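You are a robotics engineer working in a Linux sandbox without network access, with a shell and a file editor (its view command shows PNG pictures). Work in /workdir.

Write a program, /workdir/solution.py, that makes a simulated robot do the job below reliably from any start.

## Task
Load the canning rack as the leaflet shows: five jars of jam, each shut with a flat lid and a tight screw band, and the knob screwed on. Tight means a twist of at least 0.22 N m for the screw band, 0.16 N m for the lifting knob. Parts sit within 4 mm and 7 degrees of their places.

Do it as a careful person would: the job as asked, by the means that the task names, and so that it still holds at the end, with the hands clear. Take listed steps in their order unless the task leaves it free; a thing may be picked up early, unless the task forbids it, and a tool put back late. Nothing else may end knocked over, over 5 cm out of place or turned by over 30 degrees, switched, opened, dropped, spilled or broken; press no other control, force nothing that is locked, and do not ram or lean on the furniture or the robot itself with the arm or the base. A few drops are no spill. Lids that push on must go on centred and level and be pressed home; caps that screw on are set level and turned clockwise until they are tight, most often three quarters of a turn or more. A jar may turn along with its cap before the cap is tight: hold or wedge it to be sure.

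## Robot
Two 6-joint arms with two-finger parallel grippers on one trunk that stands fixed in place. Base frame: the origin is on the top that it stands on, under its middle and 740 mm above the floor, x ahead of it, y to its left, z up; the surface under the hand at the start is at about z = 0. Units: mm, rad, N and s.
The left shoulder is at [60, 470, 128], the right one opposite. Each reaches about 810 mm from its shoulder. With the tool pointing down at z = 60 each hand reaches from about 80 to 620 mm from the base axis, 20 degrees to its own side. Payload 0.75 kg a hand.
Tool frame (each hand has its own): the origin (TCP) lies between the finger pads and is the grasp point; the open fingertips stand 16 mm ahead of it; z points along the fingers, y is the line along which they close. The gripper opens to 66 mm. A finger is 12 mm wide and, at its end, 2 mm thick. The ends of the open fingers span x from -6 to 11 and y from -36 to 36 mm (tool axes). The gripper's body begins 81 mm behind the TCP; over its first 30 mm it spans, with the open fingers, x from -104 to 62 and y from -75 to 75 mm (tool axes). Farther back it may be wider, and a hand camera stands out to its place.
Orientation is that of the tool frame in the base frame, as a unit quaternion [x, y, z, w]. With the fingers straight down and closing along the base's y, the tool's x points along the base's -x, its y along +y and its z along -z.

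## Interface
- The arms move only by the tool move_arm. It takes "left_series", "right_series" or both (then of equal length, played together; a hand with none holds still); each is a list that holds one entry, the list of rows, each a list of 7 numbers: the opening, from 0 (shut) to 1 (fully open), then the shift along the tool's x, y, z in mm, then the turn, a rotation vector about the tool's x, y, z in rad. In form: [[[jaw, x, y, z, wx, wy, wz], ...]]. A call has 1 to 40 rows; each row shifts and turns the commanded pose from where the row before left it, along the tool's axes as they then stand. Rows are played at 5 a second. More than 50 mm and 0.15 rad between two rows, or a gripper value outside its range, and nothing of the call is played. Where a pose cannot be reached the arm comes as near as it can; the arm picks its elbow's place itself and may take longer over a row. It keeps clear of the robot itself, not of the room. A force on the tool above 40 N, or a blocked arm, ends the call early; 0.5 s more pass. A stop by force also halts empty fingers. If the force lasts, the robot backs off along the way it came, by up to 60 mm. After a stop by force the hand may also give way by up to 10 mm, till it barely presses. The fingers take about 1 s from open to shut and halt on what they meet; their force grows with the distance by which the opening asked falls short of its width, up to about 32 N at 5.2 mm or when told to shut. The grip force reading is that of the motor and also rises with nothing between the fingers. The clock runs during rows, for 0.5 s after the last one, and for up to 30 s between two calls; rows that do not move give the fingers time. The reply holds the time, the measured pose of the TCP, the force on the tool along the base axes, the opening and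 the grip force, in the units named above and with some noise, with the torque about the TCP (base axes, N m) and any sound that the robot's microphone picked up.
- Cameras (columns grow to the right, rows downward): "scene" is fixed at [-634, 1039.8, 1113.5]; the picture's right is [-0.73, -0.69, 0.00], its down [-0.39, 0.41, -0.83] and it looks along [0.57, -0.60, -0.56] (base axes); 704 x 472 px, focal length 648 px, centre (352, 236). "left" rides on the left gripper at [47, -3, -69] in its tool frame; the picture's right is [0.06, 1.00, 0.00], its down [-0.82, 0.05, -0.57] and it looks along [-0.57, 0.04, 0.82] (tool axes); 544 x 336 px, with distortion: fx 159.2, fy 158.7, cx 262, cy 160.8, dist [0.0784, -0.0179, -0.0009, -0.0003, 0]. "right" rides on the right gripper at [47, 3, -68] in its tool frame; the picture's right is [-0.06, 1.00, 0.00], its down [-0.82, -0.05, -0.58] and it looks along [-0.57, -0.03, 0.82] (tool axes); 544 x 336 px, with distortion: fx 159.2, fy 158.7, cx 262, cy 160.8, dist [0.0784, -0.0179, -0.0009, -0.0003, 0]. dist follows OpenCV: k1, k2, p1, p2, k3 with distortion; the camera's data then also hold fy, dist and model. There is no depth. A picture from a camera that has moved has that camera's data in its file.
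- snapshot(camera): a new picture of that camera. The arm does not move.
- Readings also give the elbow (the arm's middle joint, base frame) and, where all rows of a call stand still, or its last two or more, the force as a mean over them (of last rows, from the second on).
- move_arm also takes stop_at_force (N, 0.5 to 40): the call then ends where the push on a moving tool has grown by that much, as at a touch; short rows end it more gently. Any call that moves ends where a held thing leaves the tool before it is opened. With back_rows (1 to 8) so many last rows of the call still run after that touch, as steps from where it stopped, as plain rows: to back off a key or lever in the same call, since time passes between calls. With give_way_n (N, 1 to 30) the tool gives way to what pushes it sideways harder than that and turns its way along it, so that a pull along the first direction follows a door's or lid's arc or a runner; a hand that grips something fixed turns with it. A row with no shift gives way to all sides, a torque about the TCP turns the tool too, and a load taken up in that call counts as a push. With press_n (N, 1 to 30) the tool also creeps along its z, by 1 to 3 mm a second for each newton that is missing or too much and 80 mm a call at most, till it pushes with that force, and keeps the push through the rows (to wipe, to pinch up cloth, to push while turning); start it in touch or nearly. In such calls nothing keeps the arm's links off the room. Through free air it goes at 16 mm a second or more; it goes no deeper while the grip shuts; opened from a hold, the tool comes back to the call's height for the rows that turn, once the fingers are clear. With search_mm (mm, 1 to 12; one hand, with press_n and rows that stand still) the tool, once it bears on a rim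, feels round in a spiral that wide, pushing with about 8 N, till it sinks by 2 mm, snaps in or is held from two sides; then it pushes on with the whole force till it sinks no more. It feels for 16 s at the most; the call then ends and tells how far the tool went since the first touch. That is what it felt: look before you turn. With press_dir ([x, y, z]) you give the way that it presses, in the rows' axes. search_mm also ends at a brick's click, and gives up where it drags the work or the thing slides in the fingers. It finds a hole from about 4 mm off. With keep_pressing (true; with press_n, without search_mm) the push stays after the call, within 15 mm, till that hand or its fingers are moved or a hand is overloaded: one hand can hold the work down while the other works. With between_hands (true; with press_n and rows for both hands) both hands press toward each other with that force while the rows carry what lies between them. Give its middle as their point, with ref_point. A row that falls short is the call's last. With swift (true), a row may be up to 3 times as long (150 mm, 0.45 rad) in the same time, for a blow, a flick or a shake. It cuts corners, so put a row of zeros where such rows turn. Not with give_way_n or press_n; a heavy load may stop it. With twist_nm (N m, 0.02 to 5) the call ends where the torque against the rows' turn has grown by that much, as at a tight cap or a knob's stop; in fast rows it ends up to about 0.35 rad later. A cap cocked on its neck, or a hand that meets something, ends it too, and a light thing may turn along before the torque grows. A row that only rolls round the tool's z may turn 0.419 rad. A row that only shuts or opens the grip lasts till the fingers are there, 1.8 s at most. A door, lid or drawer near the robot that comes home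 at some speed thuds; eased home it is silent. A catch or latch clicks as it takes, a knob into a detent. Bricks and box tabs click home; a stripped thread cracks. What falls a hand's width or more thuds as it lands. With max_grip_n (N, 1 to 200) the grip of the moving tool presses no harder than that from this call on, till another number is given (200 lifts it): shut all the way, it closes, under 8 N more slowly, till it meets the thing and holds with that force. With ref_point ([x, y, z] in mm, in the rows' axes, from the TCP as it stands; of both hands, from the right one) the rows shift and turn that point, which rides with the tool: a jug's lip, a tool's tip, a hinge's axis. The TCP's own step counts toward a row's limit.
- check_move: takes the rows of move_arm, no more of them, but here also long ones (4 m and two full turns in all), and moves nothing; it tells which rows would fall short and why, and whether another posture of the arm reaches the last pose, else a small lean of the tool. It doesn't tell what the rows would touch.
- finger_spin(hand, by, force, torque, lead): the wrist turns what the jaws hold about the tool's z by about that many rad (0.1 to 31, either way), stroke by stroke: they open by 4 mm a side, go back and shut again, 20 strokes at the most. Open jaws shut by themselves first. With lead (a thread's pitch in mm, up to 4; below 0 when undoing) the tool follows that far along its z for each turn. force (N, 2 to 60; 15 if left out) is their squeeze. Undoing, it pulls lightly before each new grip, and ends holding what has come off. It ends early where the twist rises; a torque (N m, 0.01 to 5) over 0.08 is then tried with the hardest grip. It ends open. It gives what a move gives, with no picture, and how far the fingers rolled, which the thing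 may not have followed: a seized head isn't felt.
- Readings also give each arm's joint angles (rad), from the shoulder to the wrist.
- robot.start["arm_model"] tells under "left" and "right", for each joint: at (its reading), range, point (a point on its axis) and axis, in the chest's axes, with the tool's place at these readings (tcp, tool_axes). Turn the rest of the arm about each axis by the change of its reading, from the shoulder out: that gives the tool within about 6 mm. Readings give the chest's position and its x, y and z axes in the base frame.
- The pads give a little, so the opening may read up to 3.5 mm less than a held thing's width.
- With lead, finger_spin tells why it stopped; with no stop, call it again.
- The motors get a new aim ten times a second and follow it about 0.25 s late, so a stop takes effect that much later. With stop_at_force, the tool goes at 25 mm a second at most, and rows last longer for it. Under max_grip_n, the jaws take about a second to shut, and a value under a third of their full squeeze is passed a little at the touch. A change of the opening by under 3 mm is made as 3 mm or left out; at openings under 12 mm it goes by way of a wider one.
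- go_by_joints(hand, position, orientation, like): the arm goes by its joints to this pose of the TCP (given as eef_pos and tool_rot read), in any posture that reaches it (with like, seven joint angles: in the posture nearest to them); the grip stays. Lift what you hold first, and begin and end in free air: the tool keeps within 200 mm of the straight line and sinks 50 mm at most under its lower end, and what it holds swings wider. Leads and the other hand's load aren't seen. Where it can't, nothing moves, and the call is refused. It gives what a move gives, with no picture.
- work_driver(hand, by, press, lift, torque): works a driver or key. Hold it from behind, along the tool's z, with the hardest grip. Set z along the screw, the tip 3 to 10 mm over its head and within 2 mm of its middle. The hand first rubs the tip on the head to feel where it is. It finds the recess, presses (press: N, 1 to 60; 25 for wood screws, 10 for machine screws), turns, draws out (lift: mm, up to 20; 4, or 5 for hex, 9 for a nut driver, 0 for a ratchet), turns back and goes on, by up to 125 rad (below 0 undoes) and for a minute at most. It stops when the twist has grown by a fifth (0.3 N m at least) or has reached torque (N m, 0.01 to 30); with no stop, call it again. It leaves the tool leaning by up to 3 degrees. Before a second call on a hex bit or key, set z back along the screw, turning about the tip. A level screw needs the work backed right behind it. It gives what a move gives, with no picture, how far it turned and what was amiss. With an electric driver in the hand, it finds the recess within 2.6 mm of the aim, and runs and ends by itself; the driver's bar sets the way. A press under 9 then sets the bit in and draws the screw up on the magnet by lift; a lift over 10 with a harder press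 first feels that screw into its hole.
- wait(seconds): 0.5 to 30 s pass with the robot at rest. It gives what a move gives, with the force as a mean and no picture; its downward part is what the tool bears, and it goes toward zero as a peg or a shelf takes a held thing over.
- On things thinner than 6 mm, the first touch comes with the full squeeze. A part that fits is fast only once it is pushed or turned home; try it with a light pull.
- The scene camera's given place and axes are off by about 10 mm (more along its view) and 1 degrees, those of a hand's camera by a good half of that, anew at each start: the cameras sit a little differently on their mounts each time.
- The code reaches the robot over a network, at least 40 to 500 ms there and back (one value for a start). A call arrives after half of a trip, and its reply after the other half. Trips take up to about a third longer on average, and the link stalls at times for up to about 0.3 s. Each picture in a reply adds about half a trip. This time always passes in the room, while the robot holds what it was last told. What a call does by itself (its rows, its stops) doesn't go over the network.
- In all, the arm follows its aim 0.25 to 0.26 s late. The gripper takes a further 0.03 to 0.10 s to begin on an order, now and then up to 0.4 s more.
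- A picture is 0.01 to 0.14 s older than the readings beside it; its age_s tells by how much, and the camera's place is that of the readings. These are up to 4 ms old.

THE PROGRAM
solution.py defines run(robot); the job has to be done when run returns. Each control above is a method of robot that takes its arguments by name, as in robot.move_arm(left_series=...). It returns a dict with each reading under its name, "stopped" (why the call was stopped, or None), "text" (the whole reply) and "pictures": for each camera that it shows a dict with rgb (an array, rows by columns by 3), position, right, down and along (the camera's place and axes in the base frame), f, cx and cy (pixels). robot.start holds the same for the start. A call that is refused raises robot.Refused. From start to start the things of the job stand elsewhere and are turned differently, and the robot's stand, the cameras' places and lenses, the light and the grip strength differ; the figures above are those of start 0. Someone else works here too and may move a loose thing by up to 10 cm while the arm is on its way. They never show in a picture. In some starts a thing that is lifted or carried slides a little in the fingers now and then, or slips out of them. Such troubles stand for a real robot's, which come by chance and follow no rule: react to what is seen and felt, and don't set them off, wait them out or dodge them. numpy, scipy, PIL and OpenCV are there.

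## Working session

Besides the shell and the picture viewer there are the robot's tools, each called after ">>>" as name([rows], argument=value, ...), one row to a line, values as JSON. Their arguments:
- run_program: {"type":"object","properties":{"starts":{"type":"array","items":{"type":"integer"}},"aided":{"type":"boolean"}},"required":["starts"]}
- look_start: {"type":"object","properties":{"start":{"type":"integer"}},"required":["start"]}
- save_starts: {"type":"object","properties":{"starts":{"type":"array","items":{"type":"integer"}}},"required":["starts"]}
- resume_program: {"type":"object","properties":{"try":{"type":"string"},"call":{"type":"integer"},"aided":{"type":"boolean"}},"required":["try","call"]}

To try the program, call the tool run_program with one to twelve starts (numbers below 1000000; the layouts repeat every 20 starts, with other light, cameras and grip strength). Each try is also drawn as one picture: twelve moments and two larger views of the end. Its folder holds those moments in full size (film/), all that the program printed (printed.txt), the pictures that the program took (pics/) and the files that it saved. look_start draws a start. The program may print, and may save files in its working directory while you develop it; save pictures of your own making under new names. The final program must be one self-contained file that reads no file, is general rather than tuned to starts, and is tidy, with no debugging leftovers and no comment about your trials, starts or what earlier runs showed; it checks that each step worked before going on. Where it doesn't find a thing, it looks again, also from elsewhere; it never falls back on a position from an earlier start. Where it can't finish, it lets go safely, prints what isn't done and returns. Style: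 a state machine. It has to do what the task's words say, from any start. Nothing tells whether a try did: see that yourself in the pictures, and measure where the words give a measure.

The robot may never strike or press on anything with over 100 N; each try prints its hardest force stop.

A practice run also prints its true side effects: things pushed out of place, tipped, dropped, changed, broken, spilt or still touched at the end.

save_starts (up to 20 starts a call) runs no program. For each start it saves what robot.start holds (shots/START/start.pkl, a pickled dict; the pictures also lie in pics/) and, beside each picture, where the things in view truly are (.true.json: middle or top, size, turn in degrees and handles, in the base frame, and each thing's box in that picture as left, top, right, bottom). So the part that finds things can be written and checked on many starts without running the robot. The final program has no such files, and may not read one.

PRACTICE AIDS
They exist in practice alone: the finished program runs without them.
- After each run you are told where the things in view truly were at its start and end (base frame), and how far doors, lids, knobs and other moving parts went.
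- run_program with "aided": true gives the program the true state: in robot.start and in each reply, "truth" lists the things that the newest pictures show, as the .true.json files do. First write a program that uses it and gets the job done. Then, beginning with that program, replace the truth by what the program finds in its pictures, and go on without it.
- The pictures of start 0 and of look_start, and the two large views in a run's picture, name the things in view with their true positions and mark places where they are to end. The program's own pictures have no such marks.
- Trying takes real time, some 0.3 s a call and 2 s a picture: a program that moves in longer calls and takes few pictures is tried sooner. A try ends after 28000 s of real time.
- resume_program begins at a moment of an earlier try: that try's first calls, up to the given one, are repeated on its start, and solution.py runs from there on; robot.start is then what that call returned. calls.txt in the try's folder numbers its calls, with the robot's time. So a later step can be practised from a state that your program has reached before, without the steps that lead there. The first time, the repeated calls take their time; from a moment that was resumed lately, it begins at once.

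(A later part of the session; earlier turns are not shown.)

```bash
cd /workdir; cat dev/p5_hand.py dev/p6_job.py
```

```text
# ---------------------------------------------------------------- a hand with its camera

OFFSET_SPREAD = np.radians([1.3, 0.5, 0.5, 3.0, 2.2, 2.5])


def box(*spans):
    return np.stack(np.meshgrid(*[np.linspace(a, b, int(np.ceil((b - a) / 12)) + 1) for a, b in spans]), -1).reshape(-1, 3)


def gripper_points(width):
    """Points of the gripper in the tool frame: fingers, rail, bracket, camera and wrist."""
    fingers = [(x, side * (width / 2 + y), 16 - h) for h in range(0, 97, 6) for side in (1, -1)
               for x in np.linspace(max(-2.3 - 0.365 * h, -28), min(7.5 + 0.2 * h, 20), 3 + h // 16)
               for y in (0.1 * h, min(2 + 0.44 * h, 34))]
    return np.vstack([fingers, box((-28, 22), (-75, 75), (-108, -81)), box((-106, -20), (-25, 25), (-140, -94)),
                      box((30, 62), (-16, 16), (-88, -57)), box((-28, 28), (-35, 35), (-230, -108))])


class Hand(Arm):
    """An arm with its camera, and the pose in the tool frame of what it holds."""

    def __init__(self, robot, side):
        super().__init__(robot, side)
        self.nominal = inv(self.tool) @ camera_pose(robot.start["pictures"][side])
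        self.mount = self.nominal
        self.kind, self.held = None, None

    def look(self):
        picture = self.robot.snapshot(camera=self.side)["pictures"][self.side]
        exact = self.solve(camera_pose(picture) @ inv(self.nominal), self.q)
        self.q = self.q if exact is None else exact
        return View(picture, self.pose, self.mount, self.width)

    def bearing(self, point):
        return heading_of(point - self.shoulder)

    def within_reach(self, pose):
        """The pose, with the fingers leant away from the shoulder as far as the reach needs; or None."""
        axis = np.cross(level(self.bearing(pose[:3, 3])), UP)
        for lean in (0, 0.06, 0.12, 0.2, 0.3, 0.4, 0.5, -0.1, -0.2):
            leant = nudged(pose, np.r_[0, 0, 0, lean * axis])
            if self.posture(leant) is not None:
                return leant
        return None

    def above(self, pose, height):
        """The pose at this height, within reach."""
        high = self.within_reach(raised(pose, height - pose[2, 3]))
        if high is None:
            raise Trouble(f"the {self.side} arm can't get above {np.round(pose[:3, 3])}")
        return high

    def rise(self, height):
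        if self.pose[2, 3] < height - 12:
            self.move(self.above(self.pose, height), settle=0)

    def fly(self, pose, height):
        """Up to the height, across, and down to the pose if that is lower."""
        self.rise(height)
        goal = self.above(pose, max(height, pose[2, 3]))
        self.travel(goal)
        if np.linalg.norm(self.pose[:3, 3] - goal[:3, 3]) > 25:
            raise Trouble(f"the {self.side} arm didn't get to {np.round(goal[:3, 3])}")
        if pose[2, 3] < height - 1:
            self.move(pose)

    def holds(self):
        return self.kind is not None and -6 < self.width - self.kind.width < 3


def find_offsets(hands, sightings):
    """Sets the arms' joint offsets from (hand, joint readings, rack in the tool frame) of a rack at rest.

    Gives the rack's pose and the worst misfit in mm.
    """
    hand, q, seen = sightings[-1]
    rough = hand.forward(q)[0] @ seen
    start = frame(rot(UP * heading_of(rough[:3, 0])), rough[:3, 3] * [1, 1, 0])

    def rack(x):
        return nudged(start, np.r_[x[12:14], 0, 0, 0, x[14]])

    def misfit(x):
        offsets = dict(zip(hands, x[:12].reshape(2, 6)))
        return np.concatenate([difference(hand.forward(q + offsets[hand])[0] @ seen, rack(x)) * [1, 1, 1, 250, 250, 250]
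                               for hand, q, seen in sightings])

    x = np.zeros(15)
    for scale in (20, 3, 0.5):
        x = fit(misfit, x, np.r_[OFFSET_SPREAD, OFFSET_SPREAD, 60, 60, 0.3], scale)
    for hand, offsets in zip(hands, x[:12].reshape(2, 6)):
        hand.offsets = offsets
    return rack(x), float(np.abs(misfit(x)).max())

# ---------------------------------------------------------------- the job

SLOT_RADIUS, RING_TOP, POST_TOP, POST_WIDTH = 70.0, 31.0, 100.0, 11.0
TIP = np.array([2.6, 0.0, 16.0])
CLEAR = 145.0
EMPTY, JARRED, LIDDED, BANDED, TIGHT = range(5)

# For each kind: its arm, how far below its top the fingertips go, the grip in N and how far its top ends above the rim.
HANDLING = {JAR: ("right", 24.0, 200, 0.0), LID: ("left", 3.5, 12, 2.0),
            BAND: ("left", 11.0, 15, 6.0), KNOB: ("right", 11.0, 200, 0.0)}
STRETCH = {"left": ((70, 20), (640, 580)), "right": ((40, -540), (640, -60))}
SURVEY = {"left": [(230, 150, 0), (370, 170, 0), (370, 330, 0), (230, 330, 0), (380, 450, 0), (240, 240, -1.5), (300, 400, 1.4)],
          "right": [(180, -250, 0), (340, -280, 0), (420, -330, 0), (260, -400, 0), (330, -180, 0), (200, -280, 1.8), (340, -380, -1.2)]}
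PARK = {"left": (240, 380, 230), "right": (240, -380, 230)}


def upright(pose):
    return frame(swing(pose[:3, 2], UP) @ pose[:3, :3], pose[:3, 3])


def apart(a, b):
    """The level distance between two poses."""
    return float(np.linalg.norm(a[:2, 3] - b[:2, 3]))


class Slot:
    """A wire ring of the rack: how far it is loaded, and where each arm has seen its jar's rim."""

    def __init__(self, index):
        self.place = SLOT_RADIUS * level(np.pi / 2 + index * 2 * np.pi / 5)
        self.stage, self.rims = EMPTY, {}


class Job:
    """The state machine: each state is a method that returns the next one."""

    def __init__(self, robot):
        self.hands = {side: Hand(robot, side) for side in ("left", "right")}
        self.left, self.right = self.hands.values()
        self.slots = [Slot(i) for i in range(5)]
        self.loose = {kind: [] for kind in HANDLING}
        self.rack = self.kind = self.slot = self.thing = self.lean = None
        self.knob_tight = False

    # ---- helpers

    @property
    def hand(self):
        return self.hands[HANDLING[self.kind][0]]

    def park(self, hand):
        pose = frame(hand_axes(0), PARK[hand.side])
        if apart(hand.pose, pose) > 20:
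            hand.fly(pose, CLEAR)

    def rim(self, slot, hand):
        """The pose of the rim of the slot's jar, as this hand knows it."""
        return slot.rims.get(hand.side, frame(origin=apply(self.rack, slot.place + (PLATE_TOP + JAR.height) * UP)))

    def clearance(self, pose, width, own):
        """How far the gripper at this pose keeps from all but the thing at own."""
        posts = [(0, 0, 52, 70), (0, 0, 40, 900), (*self.rack[:2, 3], 103, RING_TOP), (*self.rack[:2, 3], 6, POST_TOP)]
        others = [(self.rim(s, self.right), 29, 6) for s in self.slots if s.stage > EMPTY]
        others += [(p, kind.width / 2, 2) for kind, things in self.loose.items() for p, _ in things]
        posts += [(*p[:2, 3], radius, p[2, 3] + more) for p, radius, more in others if apart(p, own) > 25]
        points, posts = apply(pose, gripper_points(width)), np.array(posts)
        gaps = np.maximum(np.linalg.norm(points[:, None, :2] - posts[:, :2], axis=2) - posts[:, 2], points[:, 2:] - posts[:, 3])
        behind = max(own[0, 3], 380) + 50 + 0.4 * points[:, 2] - points[:, 0]  # the leaflet leans behind the things
        return min(gaps.min(), behind.min())

    def best_heading(self, hand, pose_at, width, own, turns=np.arange(-3.0, 3.01, 0.2)):
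        """The heading near the arm's own bearing at which the tool's pose is reachable and clear; or None."""
        bearing, best, least = hand.bearing(own[:3, 3]), None, np.inf
        for turn in sorted(turns, key=abs):
            if 3 * abs(turn) >= least:
                break
            pose = pose_at(bearing + turn)
            if hand.posture(pose) is None or hand.posture(raised(pose, 20)) is None:
                continue
            gap = self.clearance(pose, width, own)
            cost = 3 * abs(turn) + 2 * max(0.0, 12 - gap)
            if gap > 0 and cost < least:
                best, least = bearing + turn, cost
        return best

    def grasp(self, kind, thing, heading, lean):
        """The tool's pose that takes the thing."""
        axes = swing(UP, thing[:3, 2]) @ hand_axes(heading, lean)
        return frame(axes, thing[:3, 3] - HANDLING[kind][1] * thing[:3, 2] - axes @ TIP)

    def setting(self, hand, seat, heading):
        """The tool's pose that puts what it holds at the seat."""
        axes = hand_axes(heading, self.lean)
        axes = swing(axes @ hand.held[:3, 2], seat[:3, 2]) @ axes
        return frame(axes, seat[:3, 3] - axes @ hand.held[:3, 3])

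    def note(self, kind, view):
        """Updates the list of loose things of a kind from a view."""
        found = [f for f in find_things(kind, view, *STRETCH[HANDLING[kind][0]]) if apart(f[0], self.rack) > PLATE_RADIUS]
        for pose, quality in found:
            quality -= np.linalg.norm(view.eye - pose[:3, 3]) / 1500
            near = [t for t in self.loose[kind] if apart(t[0], pose) < 0.8 * kind.width]
            if all(quality > q for _, q in near):
                self.forget(kind, pose)
                self.loose[kind].append((pose, quality))
        return found

    def forget(self, kind, pose):
        self.loose[kind] = [t for t in self.loose[kind] if apart(t[0], pose) >= 0.8 * kind.width]

    def follow_rack(self, view):
        """Updates the rack's pose from a view of the right hand; tells whether it showed."""
        rack, count = track_rack(view, self.rack, (4, 4, 1.5, 0.006, 0.006, 0.03))
        spots = len(dark_spots(view, (-65, -65), (65, 65), rack))
        if count < max(20, 0.6 * spots):
            rack = search_rack(view, self.rack[:2, 3] - 110, self.rack[:2, 3] + 110)
        if rack is not None:
            self.rack = rack
        return rack is not None

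    # ---- states

    def fit_cameras(self):
        for hand in (self.right, self.left):
            views = [hand.look()]
            for width in (40, 20, 55, 30):
                hand.set_jaw(width)
                views.append(hand.look())
                mount = find_mount(views[-3:], hand.nominal) if len(views) >= 3 else None
                if mount is not None:
                    break
            hand.set_jaw(FULL_OPENING)
            if mount is None:
                raise Trouble(f"the {hand.side} camera doesn't show its fingers")
            hand.mount = mount
        return self.fit_arms

    def fit_arms(self):
        sightings = []
        for hand, other in ((self.left, self.right), (self.right, self.left)):
            self.park(other)
            place, count = None, 0
            if sightings:
                place = (other.forward(sightings[-1][1])[0] @ sightings[-1][2])[:3, 3]
            for turn, back, height, lean in ((0, 130, 230, 0.15), (0.7, 70, 170, 0.3), (-0.7, 70, 170, 0.3), (0, 30, 200, 0.4),
                                             (0, 150, 150, 0), (0.4, 110, 240, 0.2), (-0.4, 110, 240, 0.2), (0, 190, 260, 0.3)):
                aim = np.array([330.0, -40, 0]) if place is None else place
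                heading = hand.bearing(aim) + turn
                pose = hand.within_reach(frame(hand_axes(heading, lean), aim * [1, 1, 0] - back * level(heading) + height * UP))
                if pose is None or np.hypot(*pose[:2, 3]) < 190 or count >= 5:
                    continue
                hand.fly(pose, CLEAR)
                view = hand.look()
                rack = search_rack(view, (120, -220), (540, 140))
                if rack is not None and track_rack(view, rack)[1] >= 70:
                    sightings.append((hand, hand.q.copy(), inv(view.tool) @ rack))
                    place, count = rack[:3, 3], count + 1
            if count < 3:
                raise Trouble(f"the {hand.side} hand doesn't see the rack")
        self.rack, worst = find_offsets([self.left, self.right], sightings)
        print("offsets", np.degrees([self.left.offsets, self.right.offsets]).round(2), worst, len(sightings), self.rack[:3, 3])
        if worst > 2.5:
            raise Trouble("the sightings of the rack don't agree")
        return self.fetch_rack

    def rack_spot(self, views):
        """A bare place on the table where both arms reach all of the rack's rings."""
        bare = False
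        for view in views:
            wood, seen, points = view.plan(view.colours["wood"], (40, -260), (540, 180), 0.0, 2.0)
            bare = bare | (seen & (wood > 0.5))
        bare |= np.linalg.norm(points[..., :2] - self.rack[:2, 3], axis=2) < PLATE_RADIUS + 6
        room = 2.0 * ndimage.distance_transform_edt(np.pad(ndimage.binary_closing(np.pad(bare, 2, "edge"), iterations=2)[2:-2, 2:-2], 1))[1:-1, 1:-1]
        rings = points[..., None, :2] + np.array([self.rack[:3, :3] @ s.place for s in self.slots])[:, :2]
        left, right = (np.linalg.norm(rings - hand.shoulder[:2], axis=3).max(2) for hand in (self.left, self.right))
        mast = np.linalg.norm(rings, axis=3).min(2)
        cost = np.maximum(left, 560) + 5 * np.maximum(right - 555, 0) + 3 * np.maximum(150 - mast, 0)
        cost += 1.5 * np.maximum(114 - room, 0) + 30 * np.maximum(PLATE_RADIUS + 4 - room, 0)
        best = np.unravel_index(np.argmin(cost), cost.shape)
        print("spot", points[best], room[best], left[best], right[best], mast[best])
        if room[best] < PLATE_RADIUS or left[best] > 645:
            raise Trouble("there is no bare place for the rack")
        return points[best]

    def fetch_rack(self):
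        """Carries the empty rack by its post to where both arms reach it."""
        hand, views = self.right, []
        for x, y, heading in ((200, -40, 1.3), (200, -160, 0.9), (190, -100, 0)):
            hand.fly(frame(hand_axes(heading), (x, y, 250)), CLEAR)
            views.append(hand.look())
        for view in views:
            self.note(JAR, view)
        spot = self.rack_spot(views)
        heading = hand.bearing(self.rack[:3, 3])

        def hold(lean):
            axes = hand_axes(heading, lean)
            return frame(axes, apply(self.rack, 62 * UP) - axes @ TIP)

        lean = next((v for v in (0, 0.1, 0.2, 0.3, 0.4) if hand.posture(raised(hold(v), 35)) is not None), 0.4)
        hand.jaw = 45 / FULL_OPENING
        hand.fly(hand.above(shifted(hold(lean), -25 * level(heading)), CLEAR), CLEAR)
        if not self.follow_rack(hand.look()):
            raise Trouble("the rack doesn't show")
        hand.move(raised(hold(lean), 25), hold(lean), step=20)
        hand.settle_at(hold(lean), within=1.2)
        hand.set_jaw(0, max_grip_n=200)
        if abs(hand.width - POST_WIDTH) > 4:
            raise Trouble("the fingers missed the rack's post")
        taken = hand.pose
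        put = shifted(taken, (spot - self.rack[:3, 3]) * [1, 1, 0])
        hand.settle_at(raised(taken, 30), within=4)
        print('lifted', hand.pose[:3, 3] - taken[:3, 3])
        hand.move(raised(put, 30), step=15)
        print('carried', hand.pose[:3, 3] - put[:3, 3])
        hand.settle_at(raised(put, 10), within=2)
        hand.move(raised(put, -1), step=4, free=False)
        print('down', hand.pose[:3, 3] - put[:3, 3])
        self.rack = hand.pose @ inv(taken) @ self.rack
        self.rack = frame(rot(UP * heading_of(self.rack[:3, 0])), self.rack[:3, 3] * [1, 1, 0])
        hand.set_jaw(45)
        hand.rise(CLEAR)
        hand.jaw = 1.0
        hand.move(shifted(hand.pose, -40 * level(heading) + 25 * UP))
        if not self.follow_rack(hand.look()):
            raise Trouble("the rack doesn't show")
        print('rack', self.rack[:3, 3], self.rack[:3, 2])
        return self.plan if np.linalg.norm(self.rack[:2, 3] - spot[:2]) < 12 else self.fetch_rack

    def plan(self):
        """Picks the next step, in the leaflet's order."""
        stage = min(slot.stage for slot in self.slots)
        if stage == BANDED:
            return None
        self.kind = (JAR, LID, BAND)[stage]
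        hand = self.hand
        self.park(self.left if hand is self.right else self.right)
        self.slot = max((s for s in self.slots if s.stage == stage),
                        key=lambda s: np.linalg.norm(self.rim(s, hand)[:2, 3] - hand.shoulder[:2]))
        rim = self.rim(self.slot, hand)
        for self.lean in (0, 0.08, 0.16, 0.24, 0.32, 0.4, 0.48):
            if self.best_heading(hand, lambda a: raised(self.grasp(self.kind, rim, a, self.lean), 12), FULL_OPENING, rim,
                                 np.arange(-0.6, 0.61, 0.2) if self.lean else np.arange(-3.0, 3.01, 0.2)) is not None:
                return self.find
        raise Trouble(f"the {hand.side} arm can't reach a ring of the rack")

    def find(self):
        """Finds a loose thing of the kind and looks at it from above."""
        kind, hand = self.kind, self.hand
        hand.jaw = 1.0
        outlooks = list(SURVEY[hand.side])
        while True:
            if not self.loose[kind]:
                if not outlooks:
                    raise Trouble(f"no loose {kind.name} is to be seen")
                x, y, heading = outlooks.pop(0)
                hand.fly(frame(hand_axes(heading), (x, y, 230)), CLEAR)
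                view = hand.look()
                for other in HANDLING:
                    if HANDLING[other][0] == hand.side:
                        self.note(other, view)
                continue
            guess = max(self.loose[kind], key=lambda t: min(t[1], 0.7) - apart(t[0], self.rack) / 3000)[0]
            heading = self.best_heading(hand, lambda a: self.grasp(kind, guess, a, self.lean), FULL_OPENING, guess)
            self.forget(kind, guess)
            if heading is None:
                continue
            hand.fly(hand.above(frame(hand_axes(heading, self.lean), guess[:3, 3]), max(CLEAR, guess[2, 3] + 95)), CLEAR)
            near = [pose for pose, _ in self.note(kind, hand.look()) if apart(pose, guess) < 25]
            if near:
                self.thing = near[0]
                return self.pick

    def pick(self):
        kind, hand = self.kind, self.hand
        self.forget(kind, self.thing)
        heading = self.best_heading(hand, lambda a: self.grasp(kind, self.thing, a, self.lean), FULL_OPENING, self.thing)
        if heading is None:
            raise Trouble(f"the {kind.name} can't be reached")
        for _ in range(3):
            guess = self.thing
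            pose = self.grasp(kind, guess, heading, self.lean)
            hand.move(hand.within_reach(shifted(pose, (HANDLING[kind][1] + 28) * guess[:3, 2])))
            self.thing, quality = fit_thing(kind, [hand.look()], guess, [2.5, 2.5, 2.5, 0.07, 0.07])
            print('  near', kind.name, self.thing[:3, 3].round(1), self.thing[:3, 2].round(3), round(quality, 2), self.lean)
            if quality < 0.6:
                return self.find
            if angle(self.thing[:3, 2], UP) < 0.085:
                self.thing = upright(self.thing)
            if apart(self.thing, guess) < 4 and angle(self.thing[:3, 2], guess[:3, 2]) < 0.08:
                break
        pose = self.grasp(kind, self.thing, heading, self.lean)
        axis = self.thing[:3, 2]
        hand.move(shifted(pose, (HANDLING[kind][1] + 8) * axis), pose, step=[20, 10])
        hand.settle_at(pose, within=1.0)
        print('  at', difference(hand.pose, pose).round(2))
        hand.set_jaw(0, max_grip_n=HANDLING[kind][2])
        hand.kind, hand.held = kind, inv(hand.pose) @ self.thing
        hand.held[1, 3] = 0
        print('  width', hand.width)
        if not hand.holds():
            raise Trouble(f"the fingers missed the {kind.name}")
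        hand.move(shifted(pose, 15 * axis), hand.above(pose, pose[2, 3] + 50), step=[10, 25])
        self.check_hold(hand, hand.look())
        return self.place

    def check_hold(self, hand, view):
        """Measures how the thing sits in the fingers, and leaves it out of the view."""
        if not hand.holds():
            raise Trouble(f"the {hand.kind.name} slipped out of the fingers")
        pose, quality = fit_thing(hand.kind, [view], view.tool @ hand.held, [2, 2, 2, 0.08, 0.08])
        print('  held', (inv(view.tool) @ pose)[:3, 3].round(1), (inv(view.tool) @ pose)[:3, 2].round(3), round(quality, 2), 'was', hand.held[:3, 3].round(1), hand.held[:3, 2].round(3))
        if quality > 0.55:
            hand.held = inv(view.tool) @ pose
        view.hide(view.tool @ hand.held, hand.kind.width / 2 + 2, hand.kind.height)

    def place(self):
        kind, hand, slot = self.kind, self.hand, self.slot
        seat = raised(self.rim(slot, hand), HANDLING[kind][3])
        heading = self.best_heading(hand, lambda a: self.setting(hand, seat, a), FULL_OPENING, seat)
        if heading is None:
            raise Trouble(f"the {kind.name}'s place can't be reached")
        hand.fly(hand.above(self.setting(hand, seat, heading), CLEAR + (30 if kind is JAR else 0)), CLEAR + (30 if kind is JAR else 0))
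        if kind is JAR:
            hand.move(raised(self.setting(hand, seat, heading), 50))
        view = hand.look()
        self.check_hold(hand, view)
        if kind is JAR:
            before = self.rack
            if not self.follow_rack(view):
                raise Trouble("the rack doesn't show")
            print('  rack', difference(self.rack, before).round(2))
        else:
            rim, quality = fit_thing(JAR if kind is LID else LID, [view], self.rim(slot, hand), [2, 2, 1.5, 0.005, 0.005])
            print('  rim', difference(rim, self.rim(slot, hand)).round(2), round(quality, 2))
            if kind is LID:
                slot.rims[hand.side] = upright(rim)
        pose = self.setting(hand, raised(upright(self.rim(slot, hand)), HANDLING[kind][3]), heading)
        entry = {JAR: RING_TOP - PLATE_TOP, LID: 4, BAND: 12}[kind]
        hand.move(raised(pose, entry + 14))
        hand.settle_at(raised(pose, entry + 5))
        print('  over', difference(hand.pose, raised(pose, entry + 5)).round(2))
        hand.move(pose, step=5, free=False)
        print('  down', difference(hand.pose, pose).round(2), hand.force)
        hand.set_jaw(FULL_OPENING)
        hand.kind = None
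        hand.move(raised(pose, HANDLING[kind][1] + 8), hand.above(pose, CLEAR), step=[12, 30])
        view = hand.look()
        seen, quality = fit_thing(kind, [view], raised(self.rim(slot, hand), HANDLING[kind][3]), [2.5, 2.5, 3, 0.05, 0.05])
        print('  placed', difference(seen, self.rim(slot, hand)).round(2), round(quality, 2))
        slot.stage += 1
        return self.plan
```

```bash
cd /workdir; cat solution.py dev/harness.py dev/exp.py dev/build.py dev/geo.py
```

```text
import sys; sys.path.insert(0,'/workdir/dev')
from exp import *
def run(robot):
    robot=Recorder(robot); job,name=load('/workdir/runs/008_start3/ck/371.pkl',robot)
    try:
        L,R=job.left,job.right; job.park(L); job.kind=BAND; job.lean=0
        def see(h,s,z):
            v=h.look(); rack,n=track_rack(v,job.rack,(4,4,1.5,.006,.006,.03)); print('rack',n,rack[:3,3])
            if n>20: job.rack=rack
            p,q=fit_thing(BAND,[v],raised(job.rim(s,h),z),[2.5,2.5,2.5,.02,.02]); print('band',p[:3,3],p[:3,2],'%.2f'%q,tr(robot,p[:3,3])); return p
        S=[min(job.slots,key=lambda s:np.linalg.norm(job.rim(s,R)[:2,3]-w)) for w in ((276,-8),(148,-44))]
        for s,h0,sw in zip(S,(1.7,.5),(3.4,3.2)):
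            h=R; top=raised(job.rim(s,h),9.5); hd=h.bearing(top[:3,3]); h.jaw=1.0
            h.fly(frame(hand_axes(hd+min(h0,.5)),[*top[:2,3],CLEAR]),CLEAR); p=see(h,s,9.5)
            g=frame(hand_axes(hd+h0),[*p[:2,3],81.5+8]); h.move(raised(g,25)); h.settle_at(g,step=10)
            for k in range(3):
                h.set_jaw(0,max_grip_n=200); z=h.pose[:3,3]
                ok=h.play(h.bear(9)+h.roll(sw)); print(ok,'w',h.width,'lag',(h.aim-h.q)*1e3,'tw %.2f'%h.twist,h.pose[:3,3]-z,h.reply['right_contact_force'])
                rows=h.bear(0)+h.still(1); h.jaw=1.0; h.play(rows+h.still(2)+(h.roll(-sw) if k<2 else [])); print('  back',h.pose[:3,3]-g[:3,3])
            h.move(raised(h.pose,30),h.above(frame(hand_axes(hd-1),g[:3,3]),CLEAR)); s.top=see(h,s,4.5)
        job.park(R); print('CK',robot.n); save(job,job.plan,robot)
        for s,H,T,d in zip(S,(L,R),(R,L),(.66,-2.0)):
            c=s.top[:3,3]*[1,1,0]; ax=hand_axes(d+np.pi,np.pi/2-.42); hp=frame(ax,c+44*UP-ax@[2.6,0,11]); back=25*level(d)
            H.jaw=1.0; q=H.posture(raised(shifted(hp,back),110),-1); print(np.degrees(q)); H.swing_to(q)
            H.move(raised(shifted(hp,back),60)); v=H.look(); p,qq=fit_thing(BAND,[v],s.top,[2.5,2.5,2.5,.005,.005]); print('Hsee',difference(p,s.top)[:3],qq)
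            H.move(raised(shifted(hp,back),12)); H.settle_at(shifted(hp,back),1.5); H.move(hp,step=10); print('H',difference(H.pose,hp)); H.look()
            H.set_jaw(0,max_grip_n=200); H.play(H.bear(0)); print('Hw',H.width,difference(H.pose,hp))
            ax=hand_axes(d+.08,.47); tp=frame(ax,c+69*UP-ax@[2.6,0,13]); T.jaw=1.0; T.fly(raised(tp,65),CLEAR); p=see(T,s,4.5)
            c=p[:3,3]*[1,1,0]; tp=frame(ax,c+69*UP-ax@[2.6,0,13]); print(T.move(raised(tp,18))); T.settle_at(tp,1.2,8); print('T',difference(T.pose,tp))
            robot.snapshot(camera='scene'); T.set_jaw(0,max_grip_n=200); print('Tw',T.width); tp=T.pose
            for k in range(1,8):
                ok=T.play(T.roll(.035,.02)); T.look(); H.read(T.reply)
                print(k,ok,'tw %.2f'%T.twist,'lag',(T.aim-T.q)*1e3,T.reply[T.side+'_moment'],H.reply[H.side+'_moment'],difference(T.pose,tp)[3:],tr(robot,c),T.reply.get('sound'))
            robot.snapshot(camera='scene')
            rows=T.bear(0); T.jaw=1.0; T.play(rows+T.still(3)); T.move(raised(T.pose,70)); job.park(T)
            H.set_jaw(66); H.move(shifted(hp,back),raised(shifted(hp,back),110)); H.swing_to(H.posture(frame(hand_axes(0),PARK[H.side])))
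    except Exception: traceback.print_exc(file=sys.stdout)
    end(robot)
"""dev only: runs a Job with checkpoints; resumes from a checkpoint"""
import sys,pickle,traceback,time,os,json; sys.path.insert(0,'/workdir/dev')
import core
from core import *
from rec import Recorder
np.set_printoptions(precision=2,suppress=True,linewidth=200)
KINDS={k.name:k for k in (JAR,LID,BAND,KNOB)}
class P(pickle.Pickler):
    def persistent_id(s,o):
        if isinstance(o,Recorder): return 'robot'
        if isinstance(o,Kind): return o.name
def save(job,state,robot):
    os.makedirs('ck',exist_ok=True); P(open('ck/%03d.pkl'%robot.n,'wb')).dump((job,state.__name__ if state else None))
def load(path,robot):
    class U(pickle.Unpickler):
        def persistent_load(s,i): return robot if i=='robot' else KINDS[i]
    job,name=U(open(path,'rb')).load(); robot.n=int(os.path.basename(path)[:3]); return job,name
def loop(job,state,robot,stop=None):
    try:
        while state:
            save(job,state,robot); print('[%d] %s'%(robot.n,state.__name__),job.kind.name if job.kind else '','t=%.0f'%max(h.reply['time'] for h in job.hands.values()))
            if stop and stop(job,state): break
            robot.tag=state.__name__; state=state()
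        save(job,state,robot); print('[%d] end'%robot.n)
    except Exception: traceback.print_exc(file=sys.stdout)
    finally: robot.save()
from harness import *
def tr(robot,near):
    s=''; y={}
    for t in sorted(robot.truth or [],key=lambda t:t['name']):
        m=np.array(t['centre'])
        if (np.linalg.norm(m[:2]-near[:2])<25 or 'rack' in t['name']) and 'lid' not in t['name']: s+=' %s %s y%d t%d'%(t['name'][-4:],m.astype(int),t['yaw'],t['tilt']); y[t['name'][-3:]]=t['yaw']
    return s+(' rel %d'%((y['jar']-y['and'])%360) if 'jar' in y and 'and' in y else '')
def end(robot):
    robot.save(); print('\n'*3+' '*2000)
import glob,sys
def core(): return ''.join(open(f).read() for f in sorted(glob.glob('/workdir/dev/p[0-9]_*.py')))
if __name__=='__main__':
    open('/workdir/dev/core.py','w').write(core())
    if len(sys.argv)>1 and sys.argv[1]=='final': open('/workdir/solution.py','w').write(core())
import sys; sys.path.insert(0,'/workdir/dev')
from data import *
log=pickle.load(open('/workdir/runs/013_start3/rec.pkl','rb')); st=pickle.load(open('/workdir/runs/008_start3/rec.pkl','rb'))[0][2]
A={s:Arm(Fake(st),s) for s in('left','right')}
def box(x,y,z,step=7):
    g=np.meshgrid(*[np.linspace(a,b,int(np.ceil(abs(b-a)/step))+1) for a,b in(x,y,z)]); return np.stack(g,-1).reshape(-1,3)
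def gp(w):
    p=[(x,s*y,16-h) for h in range(0,97,4) for s in(1,-1) for x in np.linspace(max(-2.3-.365*h,-28),min(7.5+.2*h,20),3+h//8) for y in np.linspace(w/2+.1*h,w/2+min(2+.44*h,34),2+h//12)]
    return np.vstack([p,box((-28,22),(-75,75),(-81,-108)),box((-106,-20),(-25,25),(-94,-140)),box((30,62),(-16,16),(-57,-88)),box((-28,28),(-35,35),(-108,-220))])
def posture(a,pose,flip=False):
    w=a.wrist(pose); q=a.posture(frame(hand_axes(heading_of(w)),w+a.shoulder-200*UP))
    if q is None: return None
    P,J=a.forward(q); f,ax=J[3:,3],J[3:,4]; z=pose[:3,2]
    was,now=unit(np.cross(f,P[:3,2])),unit(np.cross(f,z))*(-1 if flip else 1)
    q[3]+=np.arctan2(np.cross(was,now)@f,was@now); q[4]=angle(f*np.sign(f@w),z)*(-1 if flip else 1)
    P,J=a.forward(q); q[5]=wrap(q[5]+rotvec(pose[:3,:3]@P[:3,:3].T)@J[3:,5])
    return a.solve(pose,q)
def obst(points,posts):
    posts=np.array(posts); return np.maximum(np.linalg.norm(points[:,None,:2]-posts[:,:2],axis=2)-posts[:,2],points[:,2:]-posts[:,3]).min(0)
if __name__=='__main__':
  C=np.array([200,-10,0.]); 
  for ph in (0,10):
    al=np.radians(ph+np.array([0,72,144,-144,-72])); jars=[C+70*level(a) for a in al]
    for a,j in zip(al,jars):
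        H,T=('left','right') if a>=0 else ('right','left'); s=1 if a>=0 else -1
        for ap in (35,45,55,70,90,110,120,130):
            if abs(ap-abs(np.degrees(a)))>46 or (abs(abs(np.degrees(a))-72)<20 and ap not in(55,70)): continue
            d=np.radians(ap)*s; phi=np.radians(18); ax=hand_axes(d+np.pi,np.pi/2-phi); hp=frame(ax,j+44*UP-ax@[2.6,0,11])
            q=posture(A[H],hp); ax=hand_axes(d,np.radians(22)); tp=frame(ax,j+69*UP-ax@[2.6,0,13]); qt=posture(A[T],tp)
            oth=[(*k[:2],28.6,77) for k in jars if k is not j]; ph_=apply(hp,gp(66))
            g=obst(ph_,oth+[(0,0,52,70),(0,0,40,900),(*C[:2],104,7),(*C[:2],999,0)]); gt=obst(apply(tp,gp(66)),oth+[(*C[:2],6,100),(0,0,40,900)])
            hh=min(cKDTree(ph_).query(apply(nudged(tp,np.r_[0,0,0,0,0,t]),gp(60)))[0].min() for t in(-.15,0,.15))
            print('a%4.0f ap%4d'%(np.degrees(a),ap*s),'jars %.0f mast %.0f plate %.0f table %.0f | T %.0f hh %.0f'%(g[:4].min(),g[4:6].min(),g[6],g[7],gt.min(),hh),None if q is None else np.degrees(q).round(),None if qt is None else np.degrees(qt).round())
```

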